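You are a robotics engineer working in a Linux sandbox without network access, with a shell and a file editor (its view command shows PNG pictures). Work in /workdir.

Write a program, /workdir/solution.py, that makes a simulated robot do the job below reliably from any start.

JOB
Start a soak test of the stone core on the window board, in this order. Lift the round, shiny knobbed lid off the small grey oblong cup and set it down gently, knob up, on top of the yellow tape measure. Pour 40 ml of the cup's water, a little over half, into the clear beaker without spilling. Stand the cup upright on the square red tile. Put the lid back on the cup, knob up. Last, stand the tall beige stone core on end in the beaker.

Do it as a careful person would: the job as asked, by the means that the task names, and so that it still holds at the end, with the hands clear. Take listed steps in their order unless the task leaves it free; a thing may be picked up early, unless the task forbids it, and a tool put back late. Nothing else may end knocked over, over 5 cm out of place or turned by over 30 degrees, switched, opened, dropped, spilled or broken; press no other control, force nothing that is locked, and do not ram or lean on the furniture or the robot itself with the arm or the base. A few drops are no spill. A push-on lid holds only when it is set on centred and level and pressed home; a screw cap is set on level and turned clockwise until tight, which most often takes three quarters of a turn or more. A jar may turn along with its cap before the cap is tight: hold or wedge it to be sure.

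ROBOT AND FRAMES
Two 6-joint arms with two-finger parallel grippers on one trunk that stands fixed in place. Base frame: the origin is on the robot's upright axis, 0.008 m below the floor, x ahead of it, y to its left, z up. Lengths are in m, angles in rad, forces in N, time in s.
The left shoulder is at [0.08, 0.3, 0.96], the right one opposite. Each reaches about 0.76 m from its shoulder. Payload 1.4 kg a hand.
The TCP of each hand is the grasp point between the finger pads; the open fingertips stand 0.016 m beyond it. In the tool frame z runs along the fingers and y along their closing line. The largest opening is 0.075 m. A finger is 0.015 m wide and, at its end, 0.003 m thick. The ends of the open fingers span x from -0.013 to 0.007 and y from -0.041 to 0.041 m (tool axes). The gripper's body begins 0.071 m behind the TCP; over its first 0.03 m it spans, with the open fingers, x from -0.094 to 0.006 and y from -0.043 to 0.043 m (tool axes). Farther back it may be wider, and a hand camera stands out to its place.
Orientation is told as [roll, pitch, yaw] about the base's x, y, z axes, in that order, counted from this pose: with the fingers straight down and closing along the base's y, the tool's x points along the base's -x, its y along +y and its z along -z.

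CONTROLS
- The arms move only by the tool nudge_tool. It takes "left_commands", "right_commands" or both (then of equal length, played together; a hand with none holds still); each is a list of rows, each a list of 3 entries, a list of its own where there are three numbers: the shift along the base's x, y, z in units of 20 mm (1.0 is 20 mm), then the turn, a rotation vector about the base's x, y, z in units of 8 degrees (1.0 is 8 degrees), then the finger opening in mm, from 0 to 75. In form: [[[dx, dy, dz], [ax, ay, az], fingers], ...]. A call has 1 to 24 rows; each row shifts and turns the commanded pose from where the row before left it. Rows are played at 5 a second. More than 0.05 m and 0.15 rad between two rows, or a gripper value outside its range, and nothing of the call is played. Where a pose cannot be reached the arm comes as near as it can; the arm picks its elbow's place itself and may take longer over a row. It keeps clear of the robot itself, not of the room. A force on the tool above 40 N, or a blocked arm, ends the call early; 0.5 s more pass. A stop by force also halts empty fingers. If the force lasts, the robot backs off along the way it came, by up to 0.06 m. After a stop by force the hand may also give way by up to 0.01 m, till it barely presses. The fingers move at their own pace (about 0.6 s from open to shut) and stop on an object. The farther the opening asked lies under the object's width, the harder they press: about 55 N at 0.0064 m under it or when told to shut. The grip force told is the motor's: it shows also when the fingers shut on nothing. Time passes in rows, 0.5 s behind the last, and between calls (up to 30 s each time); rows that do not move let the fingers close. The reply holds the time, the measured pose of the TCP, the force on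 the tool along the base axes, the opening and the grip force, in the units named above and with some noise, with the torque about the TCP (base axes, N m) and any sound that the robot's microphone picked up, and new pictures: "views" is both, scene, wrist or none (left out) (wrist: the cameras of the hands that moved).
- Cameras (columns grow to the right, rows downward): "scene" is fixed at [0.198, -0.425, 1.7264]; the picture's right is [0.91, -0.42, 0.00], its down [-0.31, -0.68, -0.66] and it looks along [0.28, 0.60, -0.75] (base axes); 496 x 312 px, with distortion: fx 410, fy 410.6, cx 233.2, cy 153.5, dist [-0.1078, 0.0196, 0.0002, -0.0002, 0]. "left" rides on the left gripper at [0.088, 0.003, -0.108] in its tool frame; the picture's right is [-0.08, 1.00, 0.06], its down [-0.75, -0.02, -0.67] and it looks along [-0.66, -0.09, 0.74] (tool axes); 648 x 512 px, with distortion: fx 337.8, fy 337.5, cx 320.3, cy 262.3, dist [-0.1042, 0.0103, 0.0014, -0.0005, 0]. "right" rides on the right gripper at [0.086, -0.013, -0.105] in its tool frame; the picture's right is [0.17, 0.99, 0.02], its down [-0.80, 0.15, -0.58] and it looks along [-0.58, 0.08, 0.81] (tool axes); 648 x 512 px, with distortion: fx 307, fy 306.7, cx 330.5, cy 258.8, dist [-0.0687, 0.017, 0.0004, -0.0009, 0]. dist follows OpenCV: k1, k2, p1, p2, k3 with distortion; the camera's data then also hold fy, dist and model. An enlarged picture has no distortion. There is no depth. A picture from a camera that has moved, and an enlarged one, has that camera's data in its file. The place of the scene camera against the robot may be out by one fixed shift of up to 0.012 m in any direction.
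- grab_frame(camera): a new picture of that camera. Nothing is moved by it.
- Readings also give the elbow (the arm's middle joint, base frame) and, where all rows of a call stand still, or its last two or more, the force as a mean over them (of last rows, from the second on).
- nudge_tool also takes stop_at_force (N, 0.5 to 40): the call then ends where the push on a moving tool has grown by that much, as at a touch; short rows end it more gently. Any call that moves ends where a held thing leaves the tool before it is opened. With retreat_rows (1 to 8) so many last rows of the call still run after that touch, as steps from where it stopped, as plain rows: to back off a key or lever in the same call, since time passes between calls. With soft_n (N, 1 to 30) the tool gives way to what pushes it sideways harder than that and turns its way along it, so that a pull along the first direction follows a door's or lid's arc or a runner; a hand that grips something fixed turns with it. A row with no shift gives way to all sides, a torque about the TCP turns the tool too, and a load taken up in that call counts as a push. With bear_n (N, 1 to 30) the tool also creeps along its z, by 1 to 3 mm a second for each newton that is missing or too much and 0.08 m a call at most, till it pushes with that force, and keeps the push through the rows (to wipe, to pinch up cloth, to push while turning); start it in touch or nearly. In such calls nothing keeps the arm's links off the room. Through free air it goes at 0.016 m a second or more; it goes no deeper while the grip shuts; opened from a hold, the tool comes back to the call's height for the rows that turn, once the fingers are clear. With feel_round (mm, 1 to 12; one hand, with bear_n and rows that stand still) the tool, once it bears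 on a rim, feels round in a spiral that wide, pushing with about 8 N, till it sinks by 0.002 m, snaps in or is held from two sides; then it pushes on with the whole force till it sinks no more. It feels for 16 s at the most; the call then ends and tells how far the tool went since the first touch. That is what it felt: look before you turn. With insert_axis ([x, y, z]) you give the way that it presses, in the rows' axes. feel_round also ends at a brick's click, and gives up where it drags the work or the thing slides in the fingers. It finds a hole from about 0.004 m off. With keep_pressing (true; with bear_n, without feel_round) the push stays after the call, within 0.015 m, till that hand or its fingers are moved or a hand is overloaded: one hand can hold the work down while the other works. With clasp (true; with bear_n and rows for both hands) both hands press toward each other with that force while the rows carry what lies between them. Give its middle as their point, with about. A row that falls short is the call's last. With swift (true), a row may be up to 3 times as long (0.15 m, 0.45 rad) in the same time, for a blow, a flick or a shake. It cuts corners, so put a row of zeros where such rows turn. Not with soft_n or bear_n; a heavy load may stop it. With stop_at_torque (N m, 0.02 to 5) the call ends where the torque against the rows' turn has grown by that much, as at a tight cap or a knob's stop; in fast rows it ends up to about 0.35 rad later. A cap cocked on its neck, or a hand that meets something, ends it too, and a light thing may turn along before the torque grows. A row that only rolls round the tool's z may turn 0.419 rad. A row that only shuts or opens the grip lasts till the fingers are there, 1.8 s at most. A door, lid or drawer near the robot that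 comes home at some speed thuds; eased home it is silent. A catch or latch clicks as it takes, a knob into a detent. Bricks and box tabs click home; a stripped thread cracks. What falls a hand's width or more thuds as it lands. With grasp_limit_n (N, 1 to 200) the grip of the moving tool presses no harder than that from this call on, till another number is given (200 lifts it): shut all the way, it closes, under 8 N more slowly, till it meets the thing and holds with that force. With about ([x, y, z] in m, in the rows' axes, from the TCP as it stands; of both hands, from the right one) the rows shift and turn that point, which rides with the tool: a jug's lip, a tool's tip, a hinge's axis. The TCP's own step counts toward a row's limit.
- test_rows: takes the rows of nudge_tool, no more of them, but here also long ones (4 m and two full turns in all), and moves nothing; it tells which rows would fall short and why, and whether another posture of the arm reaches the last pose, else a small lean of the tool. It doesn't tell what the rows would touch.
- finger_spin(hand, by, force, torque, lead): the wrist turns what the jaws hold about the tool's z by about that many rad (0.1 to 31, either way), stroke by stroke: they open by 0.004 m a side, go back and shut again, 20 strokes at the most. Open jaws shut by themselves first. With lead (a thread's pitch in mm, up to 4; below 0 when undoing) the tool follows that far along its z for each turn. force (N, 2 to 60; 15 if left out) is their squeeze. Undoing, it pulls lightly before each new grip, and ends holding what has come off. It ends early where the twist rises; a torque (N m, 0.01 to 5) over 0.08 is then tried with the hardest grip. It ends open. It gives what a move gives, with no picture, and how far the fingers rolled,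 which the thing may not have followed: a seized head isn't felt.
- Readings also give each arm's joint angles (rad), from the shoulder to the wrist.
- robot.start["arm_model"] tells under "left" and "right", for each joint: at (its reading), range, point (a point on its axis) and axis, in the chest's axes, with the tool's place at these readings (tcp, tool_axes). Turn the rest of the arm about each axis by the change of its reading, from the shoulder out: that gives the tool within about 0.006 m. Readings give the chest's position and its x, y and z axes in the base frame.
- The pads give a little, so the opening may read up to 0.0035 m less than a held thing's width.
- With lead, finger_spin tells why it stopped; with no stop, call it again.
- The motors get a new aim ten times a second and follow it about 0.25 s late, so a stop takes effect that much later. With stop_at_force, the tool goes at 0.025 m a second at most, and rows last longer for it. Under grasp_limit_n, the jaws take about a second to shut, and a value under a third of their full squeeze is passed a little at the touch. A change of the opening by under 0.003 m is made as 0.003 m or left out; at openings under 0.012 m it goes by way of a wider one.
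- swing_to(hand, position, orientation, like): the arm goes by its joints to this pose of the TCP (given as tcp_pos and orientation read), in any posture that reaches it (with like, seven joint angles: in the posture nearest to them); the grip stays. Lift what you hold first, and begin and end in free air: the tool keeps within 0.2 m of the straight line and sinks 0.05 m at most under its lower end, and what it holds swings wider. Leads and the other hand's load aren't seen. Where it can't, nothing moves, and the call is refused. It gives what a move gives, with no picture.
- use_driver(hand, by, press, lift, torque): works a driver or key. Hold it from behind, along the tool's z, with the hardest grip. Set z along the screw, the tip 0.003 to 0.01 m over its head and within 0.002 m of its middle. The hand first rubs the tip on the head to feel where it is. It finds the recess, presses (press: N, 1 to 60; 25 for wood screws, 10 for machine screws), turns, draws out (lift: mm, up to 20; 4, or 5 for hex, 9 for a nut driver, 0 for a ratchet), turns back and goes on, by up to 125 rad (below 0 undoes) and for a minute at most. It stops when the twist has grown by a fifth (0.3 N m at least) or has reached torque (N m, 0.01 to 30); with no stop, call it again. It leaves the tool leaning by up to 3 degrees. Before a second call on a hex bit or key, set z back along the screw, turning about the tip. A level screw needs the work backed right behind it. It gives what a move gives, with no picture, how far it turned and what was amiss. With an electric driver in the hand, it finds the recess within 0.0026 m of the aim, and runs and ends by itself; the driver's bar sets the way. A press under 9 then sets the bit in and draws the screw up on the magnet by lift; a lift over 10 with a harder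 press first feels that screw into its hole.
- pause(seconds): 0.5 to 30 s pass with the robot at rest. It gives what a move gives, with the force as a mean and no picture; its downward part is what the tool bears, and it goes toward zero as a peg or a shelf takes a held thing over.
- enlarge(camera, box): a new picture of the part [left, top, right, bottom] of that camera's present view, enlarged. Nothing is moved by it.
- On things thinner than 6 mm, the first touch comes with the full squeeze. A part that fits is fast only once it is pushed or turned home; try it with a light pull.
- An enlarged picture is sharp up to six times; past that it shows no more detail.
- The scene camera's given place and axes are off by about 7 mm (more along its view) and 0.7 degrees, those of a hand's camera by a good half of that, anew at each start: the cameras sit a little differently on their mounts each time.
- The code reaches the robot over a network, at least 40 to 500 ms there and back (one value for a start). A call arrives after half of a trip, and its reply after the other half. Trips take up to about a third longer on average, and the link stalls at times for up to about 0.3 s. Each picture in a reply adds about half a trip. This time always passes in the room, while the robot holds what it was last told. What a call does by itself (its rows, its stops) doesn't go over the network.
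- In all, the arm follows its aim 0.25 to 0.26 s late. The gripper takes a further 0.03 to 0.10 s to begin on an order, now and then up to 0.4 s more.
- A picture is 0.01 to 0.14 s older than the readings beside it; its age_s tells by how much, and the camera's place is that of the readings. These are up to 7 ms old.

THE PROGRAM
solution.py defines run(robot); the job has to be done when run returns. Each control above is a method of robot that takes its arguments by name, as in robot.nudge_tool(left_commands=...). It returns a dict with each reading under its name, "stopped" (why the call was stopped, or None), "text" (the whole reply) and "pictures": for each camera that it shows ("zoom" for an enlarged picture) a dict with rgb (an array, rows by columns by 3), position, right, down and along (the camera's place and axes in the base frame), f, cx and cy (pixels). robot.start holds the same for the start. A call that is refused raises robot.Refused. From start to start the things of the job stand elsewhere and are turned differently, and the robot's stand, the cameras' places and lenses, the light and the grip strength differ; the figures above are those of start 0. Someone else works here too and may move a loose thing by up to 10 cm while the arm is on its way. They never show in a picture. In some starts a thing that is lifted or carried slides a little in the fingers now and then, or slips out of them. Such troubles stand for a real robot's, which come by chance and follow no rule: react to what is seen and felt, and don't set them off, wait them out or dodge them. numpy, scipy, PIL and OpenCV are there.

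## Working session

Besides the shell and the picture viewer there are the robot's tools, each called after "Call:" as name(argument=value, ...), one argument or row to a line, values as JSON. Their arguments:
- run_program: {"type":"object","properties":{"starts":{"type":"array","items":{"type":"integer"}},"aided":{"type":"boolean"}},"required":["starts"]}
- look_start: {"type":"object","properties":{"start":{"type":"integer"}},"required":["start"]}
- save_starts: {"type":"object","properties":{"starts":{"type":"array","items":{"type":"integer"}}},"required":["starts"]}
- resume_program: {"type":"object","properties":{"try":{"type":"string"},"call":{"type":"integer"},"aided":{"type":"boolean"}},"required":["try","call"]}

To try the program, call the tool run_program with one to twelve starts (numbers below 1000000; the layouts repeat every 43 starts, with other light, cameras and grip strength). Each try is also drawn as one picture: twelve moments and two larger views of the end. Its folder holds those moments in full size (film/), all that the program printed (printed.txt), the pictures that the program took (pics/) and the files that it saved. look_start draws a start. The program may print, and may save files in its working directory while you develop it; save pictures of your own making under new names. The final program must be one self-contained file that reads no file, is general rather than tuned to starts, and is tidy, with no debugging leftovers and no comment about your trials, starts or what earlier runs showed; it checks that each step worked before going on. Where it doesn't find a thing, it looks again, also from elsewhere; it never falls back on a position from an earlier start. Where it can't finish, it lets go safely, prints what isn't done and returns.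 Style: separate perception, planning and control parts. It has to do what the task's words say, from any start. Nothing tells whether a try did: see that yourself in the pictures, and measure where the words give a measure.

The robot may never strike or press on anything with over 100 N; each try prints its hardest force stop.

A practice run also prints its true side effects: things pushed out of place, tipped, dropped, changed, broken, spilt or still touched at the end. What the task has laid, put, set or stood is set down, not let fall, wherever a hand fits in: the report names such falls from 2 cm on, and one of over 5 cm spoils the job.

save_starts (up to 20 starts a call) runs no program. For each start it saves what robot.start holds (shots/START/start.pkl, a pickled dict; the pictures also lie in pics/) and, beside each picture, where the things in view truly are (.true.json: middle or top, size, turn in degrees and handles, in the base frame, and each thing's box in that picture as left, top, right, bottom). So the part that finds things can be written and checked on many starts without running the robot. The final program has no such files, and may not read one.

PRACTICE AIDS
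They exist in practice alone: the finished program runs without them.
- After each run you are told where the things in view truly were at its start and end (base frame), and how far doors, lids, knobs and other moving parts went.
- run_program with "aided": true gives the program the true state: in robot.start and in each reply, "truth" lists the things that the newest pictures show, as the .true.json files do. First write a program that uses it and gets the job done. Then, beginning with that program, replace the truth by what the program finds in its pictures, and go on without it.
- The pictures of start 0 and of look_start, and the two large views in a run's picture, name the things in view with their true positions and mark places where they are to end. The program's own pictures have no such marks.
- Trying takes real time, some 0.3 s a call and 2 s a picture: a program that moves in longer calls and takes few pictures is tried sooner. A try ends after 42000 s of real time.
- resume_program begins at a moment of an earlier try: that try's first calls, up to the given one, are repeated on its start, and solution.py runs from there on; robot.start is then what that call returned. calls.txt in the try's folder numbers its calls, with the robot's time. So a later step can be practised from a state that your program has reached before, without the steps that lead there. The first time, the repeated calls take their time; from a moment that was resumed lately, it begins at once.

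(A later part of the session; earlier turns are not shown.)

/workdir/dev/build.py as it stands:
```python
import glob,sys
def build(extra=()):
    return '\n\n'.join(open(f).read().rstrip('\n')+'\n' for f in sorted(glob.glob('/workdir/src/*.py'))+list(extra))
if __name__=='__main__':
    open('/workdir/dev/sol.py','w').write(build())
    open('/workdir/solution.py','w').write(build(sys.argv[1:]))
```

```bash
cd /workdir && cat src/90_job* && cat dev/spy.py dev/dry.py
```

```text
# ======================================================================================
# The job
# ======================================================================================

def station(x, y, z, pitch, heading, roll=0):
    """A tool pose, with its angles in degrees."""
    return pose([x, y, z], aimed(pitch * DEG, heading * DEG, roll * DEG))


# Where the hands rest, and the poses from which each first looks over the board.
RESTS = {"left": station(0.23, 0.43, 1.06, 25, 41), "right": station(0.2, -0.45, 1.06, 25, -51)}
TOURS = {
    "left": [station(0.30, 0.30, 1.08, 25, -5, -10), station(0.34, 0.18, 1.07, 30, -65, -60),
             station(0.39, 0.26, 1.17, 40, -5, -80), station(0.30, 0.20, 1.07, 30, 20, -30),
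             station(0.25, 0.13, 1.14, 35, -25, -20), station(0.37, 0.09, 1.08, 40, 20, 70),
             station(0.30, 0.28, 1.07, 30, 40, 70), station(0.38, 0.04, 1.08, 30, -40, 80)],
    "right": [station(0.22, -0.16, 1.1, 28, 45), station(0.34, -0.02, 1.1, 30, 25, -40),
              station(0.33, 0.0, 1.15, 36, 60, 10), station(0.36, -0.08, 1.09, 30, 75, 60)]}


@dataclass
class Water:
    """The cup's water at first and now; None where it has yet to be measured."""
    full: float = None
    left: float = None


class Job:
    """The steps in their order. A step that goes wrong is taken up again from how things stand."""

    TRIES = 8
    SHORTFALL = 5 * ML

    def __init__(self, robot):
        self.left, self.right = self.hands = [Hand(robot, side) for side in ("left", "right")]
        self.hand, self.scene, self.water = self.left, None, Water()

    def run(self):
        steps = [(self.survey, "find the things"),
                 (self.lid_aside, "set the lid on the tape measure"),
                 (self.dose, "pour 40 ml into the beaker and stand the cup on the tile"),
                 (self.lid_back, "put the lid back on the cup"),
                 (self.core_in, "stand the core in the beaker"),
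                 (self.confirm, "check that all still stands in its place")]
        while steps and self.attempt(steps[0][0]):
            print("Done:", steps.pop(0)[1])
        self.attempt(self.withdraw)
        for _, words in steps:
            print("NOT done:", words)

    def attempt(self, step):
        for _ in range(self.TRIES):
            try:
                step()
                return True
            except Trouble as trouble:
                print("Trouble:", trouble)
                with suppress(Trouble):
                    if isinstance(trouble, BadGrip):
                        self.set_aside()
                    else:
                        self.hand.back_off()
        return False

    def survey(self):
        """Bring the hands up clear of the board, and look over it with the left one."""
        if self.left.aim[2, 3] < 1:
            self.right.fold(RESTS["right"])
            self.left.move(station(0.29, 0.3, 1.06, 18, 0), BRISK)
        views = self.tour(self.left)
        self.scene = self.left.scene = Scene(Board(views, 0.85))
        self.left.aim = self.left.tool
        self.scene.discover(views)
        for view in views[::3]:
            self.scene.board.align(view, self.scene.screens())
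        self.search()

    def lid_aside(self):
        self.bring(self.scene.lid, Place(self.scene.tape))

    def dose(self):
        """Pour, stand the cup on the tile, and check by the water that is left in it."""
        water = self.water
        for _ in range(4):
            pour = water.full is None or water.left is not None
            self.bring(self.scene.cup, Place(self.scene.tile), pour)
            water.left = self.hand.measure_water()
            print(f"Poured {(water.full - water.left) / ML:.1f} ml of {water.full / ML:.1f} ml.")
            if water.full - water.left > DOSE - self.SHORTFALL:
                return
        raise Trouble("too little water was poured")

    def lid_back(self):
        self.bring(self.scene.lid, Place(self.scene.cup))

    def core_in(self):
        self.bring(self.scene.core, Place(self.scene.beaker, inside=True))

    def confirm(self):
        """Look at the cup once more, and put right what has been moved meanwhile."""
        cup, on_tile = self.scene.cup, Place(self.scene.tile)
        self.search()
        if not self.hand.held:
            self.use(self.left)
            self.hand.inspect(cup, self.hand.aim)
        if not on_tile.holds(cup):
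            self.lid_aside()
            self.bring(cup, on_tile)
        self.lid_back()
        self.core_in()

    def bring(self, thing, place, pour=False):
        """Move a thing to its place, after any moves that have to make way for that."""
        self.search()
        for _ in range(4):
            if self.hand.held is not thing:
                self.set_aside()
                if place.holds(thing) and not pour:
                    return
                move = Tactics(self.scene, self.hands).next_move(thing, place, pour)
                self.use(move.arm)
                if move.place is place and pour and self.water.full is None:
                    self.water.full = self.water.left = self.hand.measure_water(1.3 * DOSE)
                self.hand.take(move)
                if move.place is not place:
                    self.hand.put(move.place)
                    continue
            if pour:
                if self.water.full is None or self.hand.grasps is not GRASPS[CUP][0]:
                    raise BadGrip("the cup wasn't taken up for pouring")
                self.hand.pour(self.water, self.water.full - DOSE)
            self.hand.put(place)
            return
        raise Trouble(f"the {thing.name} can't be got at")

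    def set_aside(self):
        """Set down what the hand holds, on a free spot."""
        if self.hand.held:
            self.hand.put(Tactics(self.scene, self.hands).parking(self.hand))

    def use(self, hand):
        """Let the other hand rest, and get this one ready."""
        if hand is not self.hand:
            self.rest()
            self.hand = hand
        if hand.scene is None:
            views = self.tour(hand)
            screens = self.scene.screens()
            if not any(self.scene.board.align(view, screens, 80) for view in views):
                raise Trouble(f"the {hand.side} hand's camera doesn't show the board")
            for reach, view in product((25, 8), views):
                self.scene.board.align(view, screens, reach)
            hand.scene, hand.aim = self.scene, hand.tool

    @staticmethod
    def tour(hand):
        views = []
        for goal in TOURS[hand.side]:
            hand.swing(goal)
            views.append(hand.picture())
        calibrate_mount(views)
        return views

    def search(self):
        """Look for missing things: at their last place, and then ever farther from it."""
        board = self.scene.board
        spots = apply(board.frame, np.column_stack(grid(0.13, np.arange(0.2, 0.8, 0.11), 0)))
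        for thing in self.scene.things:
            if thing.missing:
                self.use(self.hand if self.hand.held else self.left)
                nearest_first = spots[np.argsort(norm(spots - thing.foot, axis=1))]
                self.hand.search(thing, [[*thing.foot[:2], board.height], *nearest_first])

    def rest(self):
        if self.hand.scene:
            self.hand.go(RESTS[self.hand.side])
        else:
            self.hand.swing(RESTS[self.hand.side])

    def withdraw(self):
        self.set_aside()
        self.rest()


def run(robot):
    Job(robot).run()
import pickle as _pk, time as _tm, traceback as _tb
cv2.setNumThreads(1)
np.set_printoptions(precision=1,suppress=True,linewidth=220)
_LOG=open('trace.txt','w'); _REC=open('rec.pkl','wb'); _ST=dict(n=0,t=0,pic=0,truth={},job=None)
def _say(*a): print('[%d %.0fs]'%(_ST['n'],_ST['t']),*a,file=_LOG,flush=True)
class _Spy:
    def __init__(s,robot): s.robot=robot; s.start=robot.start; s.Refused=robot.Refused; _pk.dump(('start',{},dict(robot.start)),_REC)
    def __getattr__(s,name):
        def call(**k):
            r=getattr(s.robot,name)(**k); _ST['n']+=1; _ST['t']=r.get('time_s',_ST['t']); _pk.dump((name,k,dict(r)),_REC); _REC.flush()
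            for t in r.get('truth') or []:
                o=_ST['truth'].get(t['name']); _ST['truth'][t['name']]=t; j=_ST['job']
                held=[_N[h.held.name] for h in j.hands if h.held]
                if o and not o.get('held') and t['name'] not in held and norm(np.subtract(t['centre'],o['centre']))>.004: _say('!! TRUE MOVE',t['name'],o['centre'],t['centre'],t.get('tilt'))
                t['held']=t['name'] in held
            if r.get('stopped'): _say('!! STOPPED',r['stopped'],[l for l in r['text'].split('\n') if not l.startswith(('left','right','chest'))])
            return r
        return call
_N={'lid':'plug','cup':'gauging cup','tape measure':'tape measure','core':'stone core','beaker':'test beaker','tile':'lifted quarry tile'}
def _wrap(cls,name,after):
    f=getattr(cls,name)
    def g(self,*a,**k):
        r=f(self,*a,**k); after(self,r,*a,**k); return r
    setattr(cls,name,g)
def _announce(cls,name):
    f=getattr(cls,name)
    def g(self,*a,**k):
        _say('>>',getattr(self,'side',''),name,*[getattr(x,'thing',x).name for x in a if isinstance(x,(Thing,Move))],'cpu %.0f'%_tm.process_time())
        try: return f(self,*a,**k)
        except Trouble as e: _say('!! TROUBLE in',name,e); raise
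    setattr(cls,name,g)
for _n in 'take put pour measure_water inspect back_off let_go'.split(): _announce(Hand,_n)
def _sent(self,r,c,**k):
    e=step_between(self.aim,self.tool); q=self.errors.nominal.inverse(self.command)[0]
    _say('   mv',self.side[0],len(c),'at',np.int32(self.aim[:3,3]*1000),'err',e[:3]*1000,e[3:]/DEG,'open %.1f'%(1000*self.posture.opening))
    _pk.dump(('joints',dict(side=self.side,n=len(c),cmd=q,read=self.posture.joints,way=self.way,trim=self.trim,load=self.load,t=_ST['t']),{}),_REC)
_wrap(Arm,'_send',_sent)
_FITS=[]
_wrap(OutlineFitter,'fit',lambda self,r,frame:_FITS.append((self.outline,r,frame)))
def _looked(self,seen):
    o=[]
    for ol,f,fr in _FITS:
        for t in self.scene.things:
            if ol==t.shape.outline and f.shown>.2: o.append('%s%s %d/%d %s%s'%('H:' if t is self.held else '+' if t in seen else '?' if t.missing else '.',t.name[:4],100*f.shown,100*f.support,(f.pose-fr)[:3,3]*1000,step_between(fr,f.pose)[3:]/DEG if t is self.held else ''))
    _FITS.clear(); _say('   look',*o)
    if _ST['truth']:
        o=[]
        for t in seen+[self.held]*bool(self.held):
            T=_ST['truth'].get(_N[t.name])
            if T: o.append('%s %s%s'%(t.name[:4],np.int32(np.round(((t.foot+t.top)/2-T['centre'])*1000)),' tilt %.1f/%d'%(lean(t.pose)/DEG,T['tilt']) if t is self.held else ''))
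        _say('     vs truth',*o)
_wrap(Hand,'look',_looked)
_al=Board.align
def _align(self,view,*a):
    t=view.tool; ok=_al(self,view,*a); e=step_between(t,view.tool)
    if not ok or norm(e[:3])>.0007: _say('     align',ok,e[:3]*1000,e[3:]/DEG)
    return ok
Board.align=_align
_wrap(Tactics,'next_move',lambda self,m,*a:_say('== move',m.arm.side,m.thing.name,'to',m.place.base.name if m.place.base else 'spot','pitch %.0f cost %.1f'%(180-lean(m.hold.grasp)/DEG,m.cost)))
_wrap(Hand,'measure_water',lambda self,v:_say('== water %.1f'%(v/ML)))
def run(robot):
    try:
        _ST['job']=j=Job(_Spy(robot)); j.run()
    except Exception: _say(_tb.format_exc()); print(_tb.format_exc()[-500:])
    _say('end cpu %.0f'%_tm.process_time())
def _dry(self,water,keep):
    beaker=self.scene.beaker
    way,cost=self.planner().pour(beaker,inv(self.grip)); _say('== dry pour',way/DEG,cost)
    if np.isinf(cost): raise BadGrip('no pour')
    t=pouring(beaker,*way,0)@inv(self.grip); self.inspect(beaker,t); self._expect_firm(); self.go(t); self.look(); water.left=None; water.full+=DOSE
Hand.pour=_dry
```

```bash
cd /workdir && cat src/70_arm.py src/75_hand.py
```

```text
# ======================================================================================
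# Control: one arm
# ======================================================================================

BRISK, STEADY, SLOW, GENTLE = 0.18, 0.12, 0.06, 0.02
ROW_TIME = 0.2


class Arm:
    """Moves a hand to true poses, in spite of its soft joints and their friction."""

    # How far each joint sags under a load (rad per N m), and rests short of its command: always
    # (rad), and besides by a share of its sag.
    SOFTNESS = np.array([0.0125] * 3 + [0.1] * 3)
    LAG = np.array([0.004, 0.007, 0.008, 0.006, 0.0055, 0.004])
    DRAG = np.array([0, 0.12, 0.16, 0.05, 0.05, 0])
    LEVERS = np.array([0.2, 0.2, 0.2, 0.15, 0.15, 0.15])

    def __init__(self, robot, side):
        self.robot, self.side = robot, side
        self.errors = ArmErrors(Linkage(robot.start, side))
        self.opening, self.load, self.lost = WIDE_OPEN, 0.0, False
        self.way, self.trim, self.blocks = np.zeros(6), np.zeros(6), []
        self._read(robot.start)
        self.command = self.aim = self.posture.tool
        self.mount = inv(self.posture.tool) @ camera_pose(robot.start["pictures"][side])
        self.view = View(robot.start["pictures"][side], self.errors, self.posture)

    @property
    def tool(self):
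        """The tool's true pose."""
        return self.errors.true_tool(self.posture)

    def picture(self):
        """A new view from the hand's camera."""
        picture = self.robot.grab_frame(camera=self.side)["pictures"][self.side]
        self._note(camera_pose(picture) @ inv(self.mount), self.posture.opening)
        self.view = View(picture, self.errors, self.posture)
        return self.view

    def close_up(self, points):
        """An enlarged view of the part of the last picture that shows some points."""
        pixels = self.view.project(points)
        corners = np.clip([pixels.min(0) - 10, pixels.max(0) + 10], 0, self.view.lens.size - 1)
        reply = self.robot.enlarge(camera=self.side, box=corners.astype(int).ravel().tolist())
        return View(reply["pictures"]["zoom"], self.errors, self.posture)

    def follow(self, path, speed):
        """Move along true tool poses, setting off and arriving softly."""
        path = np.r_[line(self.aim, path[0])[:-1], path]
        joints, steps = self._joints(path), step_between(path[:-1], path[1:])
        effort = np.max([norm(steps[:, :3], axis=1), 0.25 * norm(steps[:, 3:], axis=1),
                         (self.LEVERS * abs(np.diff(joints, axis=0))).max(1)], axis=0)
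        run = np.r_[0, np.cumsum(effort + 1e-9)]
        rows = np.arange(int(np.ceil(run[-1] / speed / ROW_TIME)) + 2)
        pace = np.minimum(np.minimum(rows + 1, len(rows) - rows - 0.5), 3)
        marks = run[-1] * np.cumsum(pace) / pace.sum()
        self._play(np.column_stack([np.interp(marks, run, each) for each in joints.T]))

    def move(self, goal, speed=SLOW):
        """Move straight to a true tool pose."""
        self.follow(goal[None], speed)

    def swing(self, goal):
        """Swing round the arm's base to a true tool pose."""
        self.follow(arc(self.aim, goal, self.errors.linkage.base), BRISK)

    def fold(self, goal):
        """Draw the hand straight in first, and only then swing it round to a pose."""
        base = self.errors.linkage.base
        angle = bearing(self.aim[:3, 3] - base) - bearing(goal[:3, 3] - base)
        self.follow(arc(pose(base, about(2, angle)) @ shifted(goal, -base), goal, base), BRISK)

    def settle(self, goal, tolerance, point=(0, 0, 0)):
        """Work a point of the tool to where it belongs at a pose close by."""
        if norm(self.tool[:3, 3] - self.aim[:3, 3]) > 0.02:
            raise Trouble(f"something holds up the {self.side} hand")
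        wanted = self._joints(goal)
        for _ in range(5):
            if norm(apply(self.tool, point) - apply(goal, point)) < tolerance:
                return
            miss = wanted - self._joints(self.tool)
            turning = (miss * self.way < 0) & (abs(miss) > 0.002)
            moved = wanted - self._joints(self.aim)
            self.trim = self.trim + np.where(turning, 0.3, 0.9) * (miss - moved)
            self.way, self.aim = np.where(turning, np.sign(miss), self.way), goal
            self._play([wanted])

    def set_fingers(self, opening, **options):
        """Open or shut the fingers, and wait for them."""
        self.opening = opening
        self._send(self._holding_command()[None], **options)

    def bear(self, load):
        """Take up a load (kg) on the spot, or hand it over."""
        loads = np.linspace(self.load, load, 2 + int(abs(load - self.load) / 0.2))[1:]
        self.load = load
        self._play([self._joints(self.aim)] * len(loads), loads)

    def weigh(self):
        """Work out the load from how far the joints give."""
        joints = self.posture.joints
        given = joints - self.errors.nominal.inverse(self.command)[0] + self.LAG * self.way
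        sag = self._sag(joints) - self.DRAG * abs(self._sag(joints)) * self.way
        self.load = max(given @ sag / (sag @ sag), 0)

    def _sag(self, joints):
        return self.SOFTNESS * self.errors.nominal.torques(joints, 1.0, np.zeros(4))

    def _joints(self, tools):
        return self.errors.linkage.inverse(tools)[0]

    def _read(self, reply):
        rotation = Rotation.from_euler("xyz", reply[self.side + "_orientation"]).as_matrix()
        self._note(pose(reply[self.side + "_tcp_pos"], rotation @ FINGERS_DOWN),
                   reply[self.side + "_opening"])

    def _note(self, tool, opening):
        joints = self.errors.nominal.inverse(tool)[0]
        self.posture = Posture(tool, joints, opening, self.load, self.way)

    def _play(self, joints, loads=()):
        """Go through true joint angles, one set to a row."""
        commands, last = [], self._joints(self.aim)
        for angles, load in zip_longest(joints, loads, fillvalue=self.load):
            self.way = np.clip(self.way + (angles - last) / 0.002, -1, 1)
            self.trim, last = self.trim * np.exp(-norm(angles - last) / 0.3), angles
            sag = load * self._sag(angles)
            commands.append(angles - self.errors.offsets(angles, load, self.way) - sag
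                            + (self.LAG + self.DRAG * abs(sag)) * self.way + self.trim)
        self.aim = self.errors.linkage.forward(last)[0]
        self._send(self.errors.nominal.forward(np.array(commands))[0])

    def _send(self, commands, **options):
        rows = []
        for step in step_between(np.r_[[self.command], commands[:-1]], commands):
            parts = 1 + int(max(norm(step[:3]) / 0.049, norm(step[3:]) / 0.147))
            rows += parts * [[(step[:3] / parts / 0.02).tolist(),
                              (step[3:] / parts / (8 * DEG)).tolist(), 1000 * self.opening]]
        self.command = commands[-1]
        for first in range(0, len(rows), 24):
            reply = self.robot.nudge_tool(
                **{self.side + "_commands": rows[first:first + 24]}, **options)
            self._read(reply)
            self._check(reply)

    def _check(self, reply):
        """If a call was cut short, take up the arm's present pose as its aim."""
        stopped = reply["stopped"]
        if stopped or "out of reach" in reply["text"]:
            self.command = self.posture.tool if stopped else self._holding_command()
            self.aim, self.trim = self.tool, np.zeros(6)
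            self.lost = "left the tool" in (stopped or "")
            if not self.lost:
                self.blocks.append(self.posture.joints)
            raise Trouble(f"the {self.side} arm stopped: {stopped or 'a pose was out of reach'}")

    def _holding_command(self):
        joints = self.posture.joints
        return self.errors.nominal.forward(joints - self.load * self._sag(joints))[0]
# ======================================================================================
# Control: looking, taking, pouring and setting down
# ======================================================================================

def expect(thing, before):
    """Make sure that a thing still stands where it was."""
    if thing.missing or norm(thing.foot - before[:3, 3]) > 0.012:
        raise Trouble(f"the {thing.name} isn't where it was")


class Hand(Arm):
    """An arm at work on the board.

    The grip is the held thing's pose in the tool frame; slid is how far that has changed.
    """

    MOST_SLIDE = 0.012

    def __init__(self, robot, side):
        super().__init__(robot, side)
        self.scene = self.held = self.grasps = self.grip = None
        self.slid = 0.0

    def planner(self, laden=True):
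        cargo = apply(self.grip, self.held.shape.skin) if self.held and laden else NO_CARGO
        opening = max(self.opening, self.posture.opening)
        return Planner(self, self.scene, self.held, opening, cargo)

    def go(self, goal):
        """Go to a pose round whatever is in the way."""
        if norm(step_between(self.aim, goal)) > 1e-3:
            self.follow(self.planner().route(self.aim, goal), STEADY if self.held else BRISK)

    def look(self):
        """Take a picture and learn from it; gives the things that it showed."""
        view = self.picture()
        self._feel_grip()
        if self.held:
            grip = seat(view, self.held, self.grip)
            if grip is None:
                self.slid += self.MOST_SLIDE
            else:
                self.slid += norm((inv(grip) - inv(self.grip))[:3, 3])
                self.grip = grip
            self.held.pose = view.tool @ self.grip
        return self.scene.update(view, self.held)

    def _feel_grip(self):
        thing = self.held
        if thing and (self.lost or self.posture.opening < self.grasps.width - 0.012):
            thing.pose, thing.missing = self.tool @ self.grip, True
            thing.foot[2] = self.scene.board.height
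            self.held, self.load, self.lost = None, 0.0, False
            raise Trouble(f"the {thing.name} slipped out of the fingers")

    def _expect_firm(self):
        if self.slid >= self.MOST_SLIDE:
            raise BadGrip(f"the {self.held.name} has slid in the fingers")

    def face(self, thing, near, suits=None):
        """Go where the camera shows a thing, close to a pose; suits may rule out camera places."""
        tools = np.r_[[near], viewpoints(self, (thing.foot + thing.top) / 2, bool(self.held))]
        camera = self.view.carried_to(np.eye(4))
        cargo = self.held.solids(self.grip) if self.held else []
        points = apply(thing.pose, thing.shape.corners)
        seen, eyes = camera.sees(apply(inv(tools), points), cargo), apply(tools, camera.eye)
        lifted = np.broadcast_to(points + 0.003 * UP, (*seen.shape, 3))
        for solid in self.scene.screens(thing, self.held, self.scene.lid):
            seen &= ~solid.hides(eyes[:, None], lifted)
        shown = seen.mean(1) * (suits(eyes) if suits else 1)
        for eye in thing.poor_eyes:
            shown *= np.where(norm(eyes - eye, axis=1) < 0.05, 0.5, 1)
        self.go(self.planner().outlook(tools, shown, near))

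    def inspect(self, thing, near):
        """Look whether a thing still stands where it is thought to."""
        before = thing.pose
        self.face(thing, near)
        if thing not in self.look():
            thing.missing = True
        expect(thing, before)

    def search(self, thing, points):
        """Look for a missing thing at each of the points, each time from a new place."""
        for point in points:
            if thing.missing:
                thing.poor_eyes.append(self.view.eye)
                with suppress(Trouble):
                    self.face(replace(thing, pose=pose(point), shape=SEARCHED), self.aim)
                    self.look()
        if thing.missing:
            raise (BadGrip if self.held else Trouble)(f"the {thing.name} can't be found")

    def measure_water(self, least=0.0):
        """Look into the standing cup; gives the volume of its water."""
        cup, low = self.scene.cup, HOLLOW.waterline(0.008)

        def suits(eyes):
            shown = HOLLOW.shows(apply(inv(cup.pose), eyes)[:, None], low).mean(1)
            return np.minimum(shown / 0.35, 1)

        before = cup.pose
        self.face(cup, self.aim, suits)
        self.look()
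        expect(cup, before)
        volume = gauge(self.close_up(apply(cup.pose, cup.shape.corners)), cup)
        if volume <= least:
            cup.poor_eyes.append(self.view.eye)
            raise Trouble("the water in the cup doesn't show")
        return volume

    def take(self, move):
        """Grasp a thing and lift it."""
        thing, hold, self.grasps = move.thing, move.hold, move.grasps

        def goal():
            return turned_like(thing, hold.frame) @ hold.grasp

        self.opening = self.grasps.opening
        self.go(backed(goal()))
        if thing not in self.look() and not thing.missing:
            self.inspect(thing, self.aim)
            self.go(backed(goal()))
        expect(thing, hold.frame)
        approach = line(backed(goal(), STAND_OFF - 0.015), shifted(goal(), 0.001 * UP))
        if not Planner(self, self.scene, thing, self.opening).allows(approach):
            raise Trouble(f"there is no room for the hand at the {thing.name}")
        self.follow(approach, SLOW)
        self.look()
        expect(thing, hold.frame)
        self.settle(goal(), 0.0025)
        self.set_fingers(0.0, grasp_limit_n=self.grasps.force)
        if abs(self.posture.opening - self.grasps.width) > 0.005:
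            raise Trouble(f"the fingers missed the {thing.name}")
        self.grip = squared(inv(self.tool) @ turned_like(thing, hold.frame), hold.grasp)
        self.held, self.slid, self.lost = thing, 0.0, False
        self._lift(high=move.place.base is not None)

    def _lift(self, high):
        thing, origin = self.held, Place(spot=self.held.pose)
        self.bear(thing.mass)
        self.move(shifted(self.aim, LIFT * UP))
        self.weigh()
        self.look()
        if high and self.slid < self.MOST_SLIDE:
            self._rise()
            self.look()
        if self.slid >= self.MOST_SLIDE:
            self.put(origin)
            raise Trouble(f"the {thing.name} slid in the fingers")

    def _rise(self):
        """Lift the held thing straight up to the height at which it is carried."""
        low = self.scene.beaker.top[2] + 0.02 - (self.aim @ self.grip)[2, 3]
        self._toward(shifted(self.aim, max(low, 0) * UP))

    def _toward(self, goal):
        """Move straight toward a pose, as far as the arm reaches."""
        path = line(self.aim, goal)
        within_reach = np.cumprod(self.errors.linkage.inverse(path[1:])[1] > 0.03).sum()
        self.follow(path[:1 + within_reach], SLOW)

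    def _expect_clear(self, cost, task):
        """Make sure that a task with the held thing can be done."""
        if np.isinf(cost):
            lost_sight = any(thing.missing for thing in self.scene.things)
            raise (Trouble if lost_sight else BadGrip)(f"the hand has no room to {task}")

    def put(self, place):
        """Set the held thing down softly, let go, and make sure that it stands there."""
        thing, base = self.held, place.base
        hold = self.planner(False).hold(place.frames(thing), inv(self.grip)[None], rise=place.rise)
        self._expect_clear(hold.cost, f"set the {thing.name} down")

        def goal(rise):
            return pose(place.point + rise * UP, hold.frame[:3, :3]) @ inv(self.grip)

        if base:
            with suppress(NoOutlook):
                self.inspect(base, goal(place.rise + 0.015))
        self.go(goal(place.rise))
        for rise in (0.105, 0.065, 0.008) if place.inside else (0.007,):
            before = base and base.pose
            self.move(goal(rise))
            self.look()
            if base:
                expect(base, before)
                self.settle(goal(rise), 0.002, self.grip[:3, 3])
        self.move(goal(-0.003), GENTLE)
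        self.let_go()
        self.inspect(thing, self.aim)
        if not place.holds(thing):
            raise Trouble(f"the {thing.name} doesn't stand well in its place")

    def let_go(self):
        """Hand the weight over to what is underneath, open the fingers and draw them back."""
        thing, self.held = self.held, None
        self.bear(0.0)
        thing.pose = self.tool @ self.grip
        self.set_fingers(self.grasps.opening)
        self.move(backed(self.aim))

    def back_off(self):
        """After trouble, get clear of the things nearby."""
        with suppress(Trouble):
            self._feel_grip()
        if self.held:
            self._rise()
        else:
            if not self.opening:
                self.set_fingers(self.grasps.opening)
            self._toward(backed(self.aim))

    def pour(self, water, keep):
        """Tilt the cup over the beaker till it keeps only so much of its water."""
        beaker = self.scene.beaker
        way, cost = self.planner().pour(beaker, inv(self.grip))
        self._expect_clear(cost, "tilt the cup over the beaker")

        def tools(tilts):
            return pouring(beaker, *way, tilts) @ inv(self.grip)

        def tilt_for(capacity):
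            return HOLLOW.tilt_for(capacity, way[0])

        self.inspect(beaker, tools(0))
        self._expect_firm()
        self.go(tools(0))
        before, tilt, last = beaker.pose, tilt_for(water.left) - 9 * DEG, tilt_for(keep)
        done = [tools(np.linspace(0, tilt, 12))]
        try:
            self.follow(done[-1], STEADY)
            self.look()
            expect(beaker, before)
            self.settle(tools(tilt), 0.005)
            more, water.left = last - tilt - 3 * DEG, None
            for _ in range(5):
                done.append(tools(np.linspace(tilt, tilt + more, 6)))
                self.follow(done[-1], GENTLE)
                self.look()
                tilt += more
                more = last - tilt_for(HOLLOW.capacity(self.held.pose[:3, :3]))
                if more < 0.4 * DEG:
                    break
            self.robot.pause(seconds=1)
        finally:
            if self.held and not self.lost:
                self.follow(np.vstack(done)[::-1], STEADY)
```

```bash
cd /workdir && python3 dev/build.py dev/spy.py dev/dry.py
```

```text
(no output)
```

Call:
run_program(
  starts=[3,17,29,26,2,9],
  aided=true,
)

```text
start 3: the program ran to its end; ended at 91 s after 61 calls; force stops 0; side effects: none; picture: runs/013_start3/film.png
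truly, at the start (base frame, m): plug middle [0.545, 0.077, 0.963], turned 87.0 degrees; tape measure middle [0.447, 0.041, 0.902], turned 22.0 degrees; gauging cup middle [0.545, 0.077, 0.912], turned 87.0 degrees; test beaker middle [0.42, 0.247, 0.92], turned -151.0 degrees; lifted quarry tile middle [0.439, 0.467, 0.885], turned 180.0 degrees; stone core middle [0.579, -0.026, 0.947], turned -7.0 degrees; yellow card middle [0.405, -0.095, 0.876], its own corners [[0.377, -0.07, 0.875], [0.382, -0.124, 0.875], [0.432, -0.12, 0.875], [0.427, -0.065, 0.875]], 100% lying open; scrap of red barrier tape middle [0.507, -0.139, 0.88], its own corners [[0.427, -0.14, 0.875], [0.444, -0.188, 0.879], [0.588, -0.138, 0.877], [0.572, -0.091, 0.875]], 81% lying open; laser level middle [0.425, 0.677, 0.995], turned -99.0 degrees; offcut of red cord middle [0.404, 0.771, 0.88]
truly, at the end (base frame, m): plug middle [0.445, 0.042, 0.943], turned 57.0 degrees; tape measure middle [0.447, 0.041, 0.902], turned 22.0 degrees; gauging cup middle [0.512, 0.32, 0.912], turned 70.0 degrees; test beaker middle [0.42, 0.247, 0.92], turned -151.0 degrees; lifted quarry tile middle [0.439, 0.467, 0.885], turned 180.0 degrees; stone core middle [0.579, -0.026, 0.947], turned -7.0 degrees; laser level head middle [0.43, 0.676, 1.03], turned to 0.0 degrees (shut 0.0, open 360.0); laser level middle [0.425, 0.677, 0.995], turned -99.0 degrees
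truly, parts that move: front window right casement turns from 0 (shut) to 75 (open) degrees: 0 at the start, 0 to 0 on the way, 0 at the end; tape measure hook slides from 0 (shut) to 73 (open) mm: -0 at the start, -0 to -0 on the way, -0 at the end; laser level head turns from 0 (shut) to 360 (open) degrees: 0 at the start, 0 to 0 on the way, 0 at the end
Done: find the things
Done: set the lid on the tape measure
f.scene.cup, Place(self.scene.tile), pour)
    ~~~~~~~~~~^^^^^^^^^^^^^^^^^^^^^^^^^^^^^^^^^^^^^^^^^^^^^^
  File "solution.py", line 2091, in bring
    self.water.full = self.water.left = self.hand.measure_water(1.3 * DOSE)
                                        ~~~~~~~~~~~~~~~~~~~~~~~^^^^^^^^^^^^
  File "solution.py", line 2179, in g
    r=f(self,*a,**k); after(self,r,*a,**k); return r
                      ~~~~~^^^^^^^^^^^^^^^
TypeError: <lambda>() takes 2 positional arguments but 3 were given

start 17: the program ran to its end; ended at 121 s after 71 calls; force stops 0; side effects: none; picture: runs/013_start17/film.png
truly, at the start (base frame, m): plug middle [0.478, -0.09, 0.951], turned 42.0 degrees; tape measure middle [0.517, 0.047, 0.889], turned -179.0 degrees; gauging cup middle [0.478, -0.09, 0.9], turned 42.0 degrees; test beaker middle [0.584, 0.149, 0.907], turned 166.0 degrees; lifted quarry tile middle [0.605, 0.333, 0.872], turned 112.0 degrees; stone core middle [0.63, -0.053, 0.935], turned 94.0 degrees; yellow card middle [0.469, -0.194, 0.863], its own corners [[0.447, -0.164, 0.862], [0.442, -0.219, 0.862], [0.492, -0.223, 0.862], [0.497, -0.168, 0.862]], 100% lying open; scrap of red barrier tape middle [0.563, -0.255, 0.868], its own corners [[0.483, -0.242, 0.862], [0.492, -0.293, 0.866], [0.642, -0.268, 0.864], [0.635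, -0.219, 0.862]], 81% lying open; tape measure hook middle [0.476, 0.046, 0.874], slid to -0.0 (shut 0.0, open 0.071); laser level middle [0.624, 0.563, 0.983], turned -109.0 degrees; laser level head middle [0.628, 0.562, 1.017], turned to 0.0 degrees (shut 0.0, open 360.0)
truly, at the end (base frame, m): plug middle [0.518, 0.047, 0.929], turned 51.0 degrees; tape measure middle [0.517, 0.047, 0.889], turned -179.0 degrees; gauging cup middle [0.498, -0.091, 0.9], turned -12.0 degrees; test beaker middle [0.584, 0.149, 0.907], turned 166.0 degrees; lifted quarry tile middle [0.605, 0.333, 0.872], turned 112.0 degrees; stone core middle [0.63, -0.053, 0.935], turned 94.0 degrees; tape measure hook middle [0.477, 0.046, 0.874], slid to -0.0 (shut 0.0, open 0.071); yellow card middle [0.469, -0.194, 0.863], its own corners [[0.447, -0.164, 0.862], [0.442, -0.219, 0.862], [0.492, -0.223, 0.862], [0.497, -0.168, 0.862]], 100% lying open; scrap of red barrier tape middle [0.563, -0.255, 0.868], its own corners [[0.483, -0.242, 0.862], [0.492, -0.293, 0.866], [0.642, -0.268, 0.864], [0.635, -0.219, 0.862]], 81% lying open
truly, parts that move: tape measure hook slides from 0 (shut) to 71 (open) mm: -0 at the start, -0 to -0 on the way, -0 at the end; laser level head turns from 0 (shut) to 360 (open) degrees: 0 at the start, 0 to 0 on the way, 0 at the end; laser level power button slides from 0 (shut) to 3 (open) mm: -0 at the start, -0 to -0 on the way, -0 at the end
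Done: find the things
Done: set the lid on the tape measure
f.scene.cup, Place(self.scene.tile), pour)
    ~~~~~~~~~~^^^^^^^^^^^^^^^^^^^^^^^^^^^^^^^^^^^^^^^^^^^^^^
  File "solution.py", line 2091, in bring
    self.water.full = self.water.left = self.hand.measure_water(1.3 * DOSE)
                                        ~~~~~~~~~~~~~~~~~~~~~~~^^^^^^^^^^^^
  File "solution.py", line 2179, in g
    r=f(self,*a,**k); after(self,r,*a,**k); return r
                      ~~~~~^^^^^^^^^^^^^^^
TypeError: <lambda>() takes 2 positional arguments but 3 were given

start 29: the program ran to its end; ended at 75 s after 37 calls; force stops 0; side effects: none; picture: runs/013_start29/film.png
truly, at the start (base frame, m): plug middle [0.618, -0.089, 0.957], turned -179.0 degrees; tape measure middle [0.567, -0.003, 0.895], turned -175.0 degrees; gauging cup middle [0.618, -0.089, 0.906], turned -179.0 degrees; test beaker middle [0.574, 0.158, 0.913], turned -146.0 degrees; lifted quarry tile middle [0.651, 0.344, 0.878], turned 28.0 degrees; stone core middle [0.71, -0.023, 0.941], turned -150.0 degrees; yellow card middle [0.55, -0.175, 0.869], its own corners [[0.527, -0.147, 0.868], [0.524, -0.201, 0.868], [0.574, -0.204, 0.868], [0.577, -0.149, 0.868]], 100% lying open; scrap of red barrier tape middle [0.646, -0.233, 0.874], its own corners [[0.565, -0.223, 0.868], [0.576, -0.274, 0.872], [0.725, -0.244, 0.87], [0.716, -0.195, 0.868]], 81% lying open; tape measure hook middle [0.526, -0.007, 0.881], slid to -0.0 (shut 0.0, open 0.073); laser level middle [0.68, 0.586, 0.989], turned -107.0 degrees
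truly, at the end (base frame, m): plug middle [0.618, -0.089, 0.957], turned -179.0 degrees; tape measure middle [0.567, -0.003, 0.895], turned -175.0 degrees; gauging cup middle [0.618, -0.089, 0.906], turned -179.0 degrees; test beaker middle [0.574, 0.158, 0.913], turned -146.0 degrees; lifted quarry tile middle [0.651, 0.344, 0.878], turned 28.0 degrees; stone core middle [0.71, -0.023, 0.941], turned -150.0 degrees
truly, parts that move: tape measure hook slides from 0 (shut) to 73 (open) mm: -0 at the start, -0 to -0 on the way, -0 at the end
Done: find the things
Trouble: no hand can bring the lid to its place
Trouble: no hand can bring the lid to its place
Trouble: no hand can bring the lid to its place
Trouble: no hand can bring the lid to its place
Trouble: no hand can bring the lid to its place
Trouble: no hand can bring the lid to its place
Trouble: no hand can bring the lid to its place
Trouble: no hand can bring the lid to its place
NOT done: set the lid on the tape measure
NOT done: pour 40 ml into the beaker and stand the cup on the tile
NOT done: put the lid back on the cup
NOT done: stand the core in the beaker
NOT done: check that all still stands in its place

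start 26: the program ran to its end; ended at 83 s after 57 calls; force stops 0; side effects: none; picture: runs/013_start26/film.png
truly, at the start (base frame, m): plug middle [0.508, 0.053, 0.963], turned -72.0 degrees; tape measure middle [0.443, 0.161, 0.902], turned -3.0 degrees; gauging cup middle [0.508, 0.053, 0.912], turned -72.0 degrees; test beaker middle [0.515, 0.253, 0.92], turned -73.0 degrees; lifted quarry tile middle [0.439, 0.427, 0.884], turned 108.0 degrees; stone core middle [0.525, -0.048, 0.947], turned 175.0 degrees; laser level middle [0.488, 0.668, 0.995], turned -106.0 degrees; scrap of red barrier tape middle [0.47, -0.152, 0.88], its own corners [[0.39, -0.143, 0.875], [0.401, -0.193, 0.879], [0.55, -0.161, 0.877], [0.54, -0.112, 0.875]], 81% lying open; yellow card middle [0.374, -0.096, 0.875], its own corners [[0.349, -0.067, 0.875], [0.348, -0.122, 0.875], [0.398, -0.124, 0.875], [0.399, -0.069, 0.875]], 100% lying open
truly, at the end (base frame, m): plug middle [0.44, 0.162, 0.942], turned -72.0 degrees; tape measure middle [0.443, 0.161, 0.902], turned -3.0 degrees; gauging cup middle [0.397, 0.006, 0.912], turned -34.0 degrees; test beaker middle [0.515, 0.253, 0.92], turned -73.0 degrees; lifted quarry tile middle [0.439, 0.427, 0.884], turned 108.0 degrees; stone core middle [0.525, -0.048, 0.947], turned 175.0 degrees; yellow card middle [0.374, -0.096, 0.875], its own corners [[0.349, -0.067, 0.875], [0.348, -0.122, 0.875], [0.398, -0.124, 0.875], [0.399, -0.069, 0.875]], 100% lying open; scrap of red barrier tape middle [0.47, -0.152, 0.88], its own corners [[0.39, -0.143, 0.875], [0.401, -0.193, 0.879], [0.55, -0.161, 0.877], [0.54, -0.112, 0.875]], 81% lying open
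truly, parts that move: laser level head turns from 0 (shut) to 360 (open) degrees: 0 at the start, 0 to 0 on the way, 0 at the end
Done: find the things
Done: set the lid on the tape measure
f.scene.cup, Place(self.scene.tile), pour)
    ~~~~~~~~~~^^^^^^^^^^^^^^^^^^^^^^^^^^^^^^^^^^^^^^^^^^^^^^
  File "solution.py", line 2091, in bring
    self.water.full = self.water.left = self.hand.measure_water(1.3 * DOSE)
                                        ~~~~~~~~~~~~~~~~~~~~~~~^^^^^^^^^^^^
  File "solution.py", line 2179, in g
    r=f(self,*a,**k); after(self,r,*a,**k); return r
                      ~~~~~^^^^^^^^^^^^^^^
TypeError: <lambda>() takes 2 positional arguments but 3 were given

start 2: the program ran to its end; ended at 58 s after 39 calls; force stops 0; side effects: none; picture: runs/013_start2/film.png
truly, at the start (base frame, m): plug middle [0.417, 0.033, 0.945], turned -65.0 degrees; tape measure middle [0.39, 0.157, 0.883], turned -86.0 degrees; gauging cup middle [0.417, 0.033, 0.894], turned -65.0 degrees; test beaker middle [0.459, 0.262, 0.902], turned -169.0 degrees; lifted quarry tile middle [0.385, 0.408, 0.867], turned -83.0 degrees; stone core middle [0.532, 0.031, 0.929], turned -116.0 degrees; laser level middle [0.387, 0.675, 0.978], turned -100.0 degrees; yellow card middle [0.356, -0.096, 0.858], its own corners [[0.329, -0.071, 0.857], [0.333, -0.126, 0.857], [0.383, -0.122, 0.857], [0.379, -0.067, 0.857]], 100% lying open; scrap of red barrier tape middle [0.458, -0.141, 0.863], its own corners [[0.378, -0.142, 0.857], [0.394, -0.19, 0.861], [0.539, -0.142, 0.859], [0.524, -0.095, 0.857]], 81% lying open
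truly, at the end (base frame, m): plug middle [0.39, 0.158, 0.923], turned -45.0 degrees; tape measure middle [0.39, 0.157, 0.883], turned -86.0 degrees; gauging cup middle [0.417, 0.033, 0.894], turned -65.0 degrees; test beaker middle [0.459, 0.262, 0.902], turned -169.0 degrees; lifted quarry tile middle [0.385, 0.408, 0.867], turned -83.0 degrees; stone core middle [0.532, 0.031, 0.929], turned -116.0 degrees; yellow card middle [0.356, -0.096, 0.858], its own corners [[0.329, -0.071, 0.857], [0.333, -0.126, 0.857], [0.383, -0.122, 0.857], [0.379, -0.067, 0.857]], 100% lying open; scrap of red barrier tape middle [0.458, -0.141, 0.863], its own corners [[0.378, -0.142, 0.857], [0.394, -0.19, 0.861], [0.539, -0.142, 0.859], [0.524, -0.095, 0.857]], 81% lying open
truly, parts that move: front window right casement turns from 0 (shut) to 75 (open) degrees: 0 at the start, 0 to 0 on the way, 0 at the end; front window left casement turns from 0 (shut) to 75 (open) degrees: 0 at the start, 0 to 0 on the way, 0 at the end; tape measure hook slides from 0 (shut) to 70 (open) mm: -0 at the start, -0 to -0 on the way, -0 at the end
Done: find the things
Done: set the lid on the tape measure
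f.scene.cup, Place(self.scene.tile), pour)
    ~~~~~~~~~~^^^^^^^^^^^^^^^^^^^^^^^^^^^^^^^^^^^^^^^^^^^^^^
  File "solution.py", line 2091, in bring
    self.water.full = self.water.left = self.hand.measure_water(1.3 * DOSE)
                                        ~~~~~~~~~~~~~~~~~~~~~~~^^^^^^^^^^^^
  File "solution.py", line 2179, in g
    r=f(self,*a,**k); after(self,r,*a,**k); return r
                      ~~~~~^^^^^^^^^^^^^^^
TypeError: <lambda>() takes 2 positional arguments but 3 were given

start 9: the program ran to its end; ended at 62 s after 41 calls; force stops 0; side effects: none; picture: runs/013_start9/film.png
truly, at the start (base frame, m): plug middle [0.453, -0.034, 0.957], turned -160.0 degrees; tape measure middle [0.361, 0.062, 0.896], turned 14.0 degrees; gauging cup middle [0.453, -0.034, 0.906], turned -160.0 degrees; test beaker middle [0.52, 0.102, 0.913], turned 14.0 degrees; lifted quarry tile middle [0.435, 0.378, 0.878], turned 52.0 degrees; stone core middle [0.529, -0.165, 0.941], turned -3.0 degrees; scrap of red barrier tape middle [0.432, -0.23, 0.874], its own corners [[0.352, -0.219, 0.868], [0.362, -0.27, 0.872], [0.512, -0.242, 0.871], [0.504, -0.193, 0.868]], 81% lying open; yellow card middle [0.338, -0.171, 0.869], its own corners [[0.315, -0.142, 0.868], [0.311, -0.197, 0.868], [0.361, -0.2, 0.868], [0.365, -0.145, 0.869]], 100% lying open; laser level head middle [0.483, 0.587, 1.023], turned to 0.0 degrees (shut 0.0, open 360.0); laser level middle [0.478, 0.588, 0.989], turned -108.0 degrees; laser level power button middle [0.414, 0.609, 0.91], slid to -0.0 (shut 0.0, open 0.003); offcut of red cord middle [0.461, 0.685, 0.873]
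truly, at the end (base frame, m): plug middle [0.362, 0.062, 0.937], turned -159.0 degrees; tape measure middle [0.361, 0.062, 0.896], turned 14.0 degrees; gauging cup middle [0.453, -0.034, 0.906], turned -160.0 degrees; test beaker middle [0.52, 0.102, 0.913], turned 14.0 degrees; lifted quarry tile middle [0.435, 0.378, 0.878], turned 52.0 degrees; stone core middle [0.529, -0.165, 0.941], turned -3.0 degrees; scrap of red barrier tape middle [0.432, -0.23, 0.874], its own corners [[0.352, -0.219, 0.868], [0.362, -0.27, 0.872], [0.512, -0.242, 0.871], [0.504, -0.193, 0.868]], 81% lying open; yellow card middle [0.338, -0.171, 0.869], its own corners [[0.315, -0.142, 0.868], [0.311, -0.197, 0.868], [0.361, -0.2, 0.868], [0.365, -0.145, 0.869]], 100% lying open
truly, parts that move: laser level head turns from 0 (shut) to 360 (open) degrees: 0 at the start, 0 to 0 on the way, 0 at the end; laser level power button slides from 0 (shut) to 3 (open) mm: -0 at the start, -0 to -0 on the way, -0 at the end; front window left casement turns from 0 (shut) to 75 (open) degrees: 0 at the start, 0 to 0 on the way, 0 at the end; tape measure hook slides from 0 (shut) to 74 (open) mm: -0 at the start, -0 to -0 on the way, -0 at the end
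Done: find the things
Done: set the lid on the tape measure
f.scene.cup, Place(self.scene.tile), pour)
    ~~~~~~~~~~^^^^^^^^^^^^^^^^^^^^^^^^^^^^^^^^^^^^^^^^^^^^^^
  File "solution.py", line 2091, in bring
    self.water.full = self.water.left = self.hand.measure_water(1.3 * DOSE)
                                        ~~~~~~~~~~~~~~~~~~~~~~~^^^^^^^^^^^^
  File "solution.py", line 2179, in g
    r=f(self,*a,**k); after(self,r,*a,**k); return r
                      ~~~~~^^^^^^^^^^^^^^^
TypeError: <lambda>() takes 2 positional arguments but 3 were given
```

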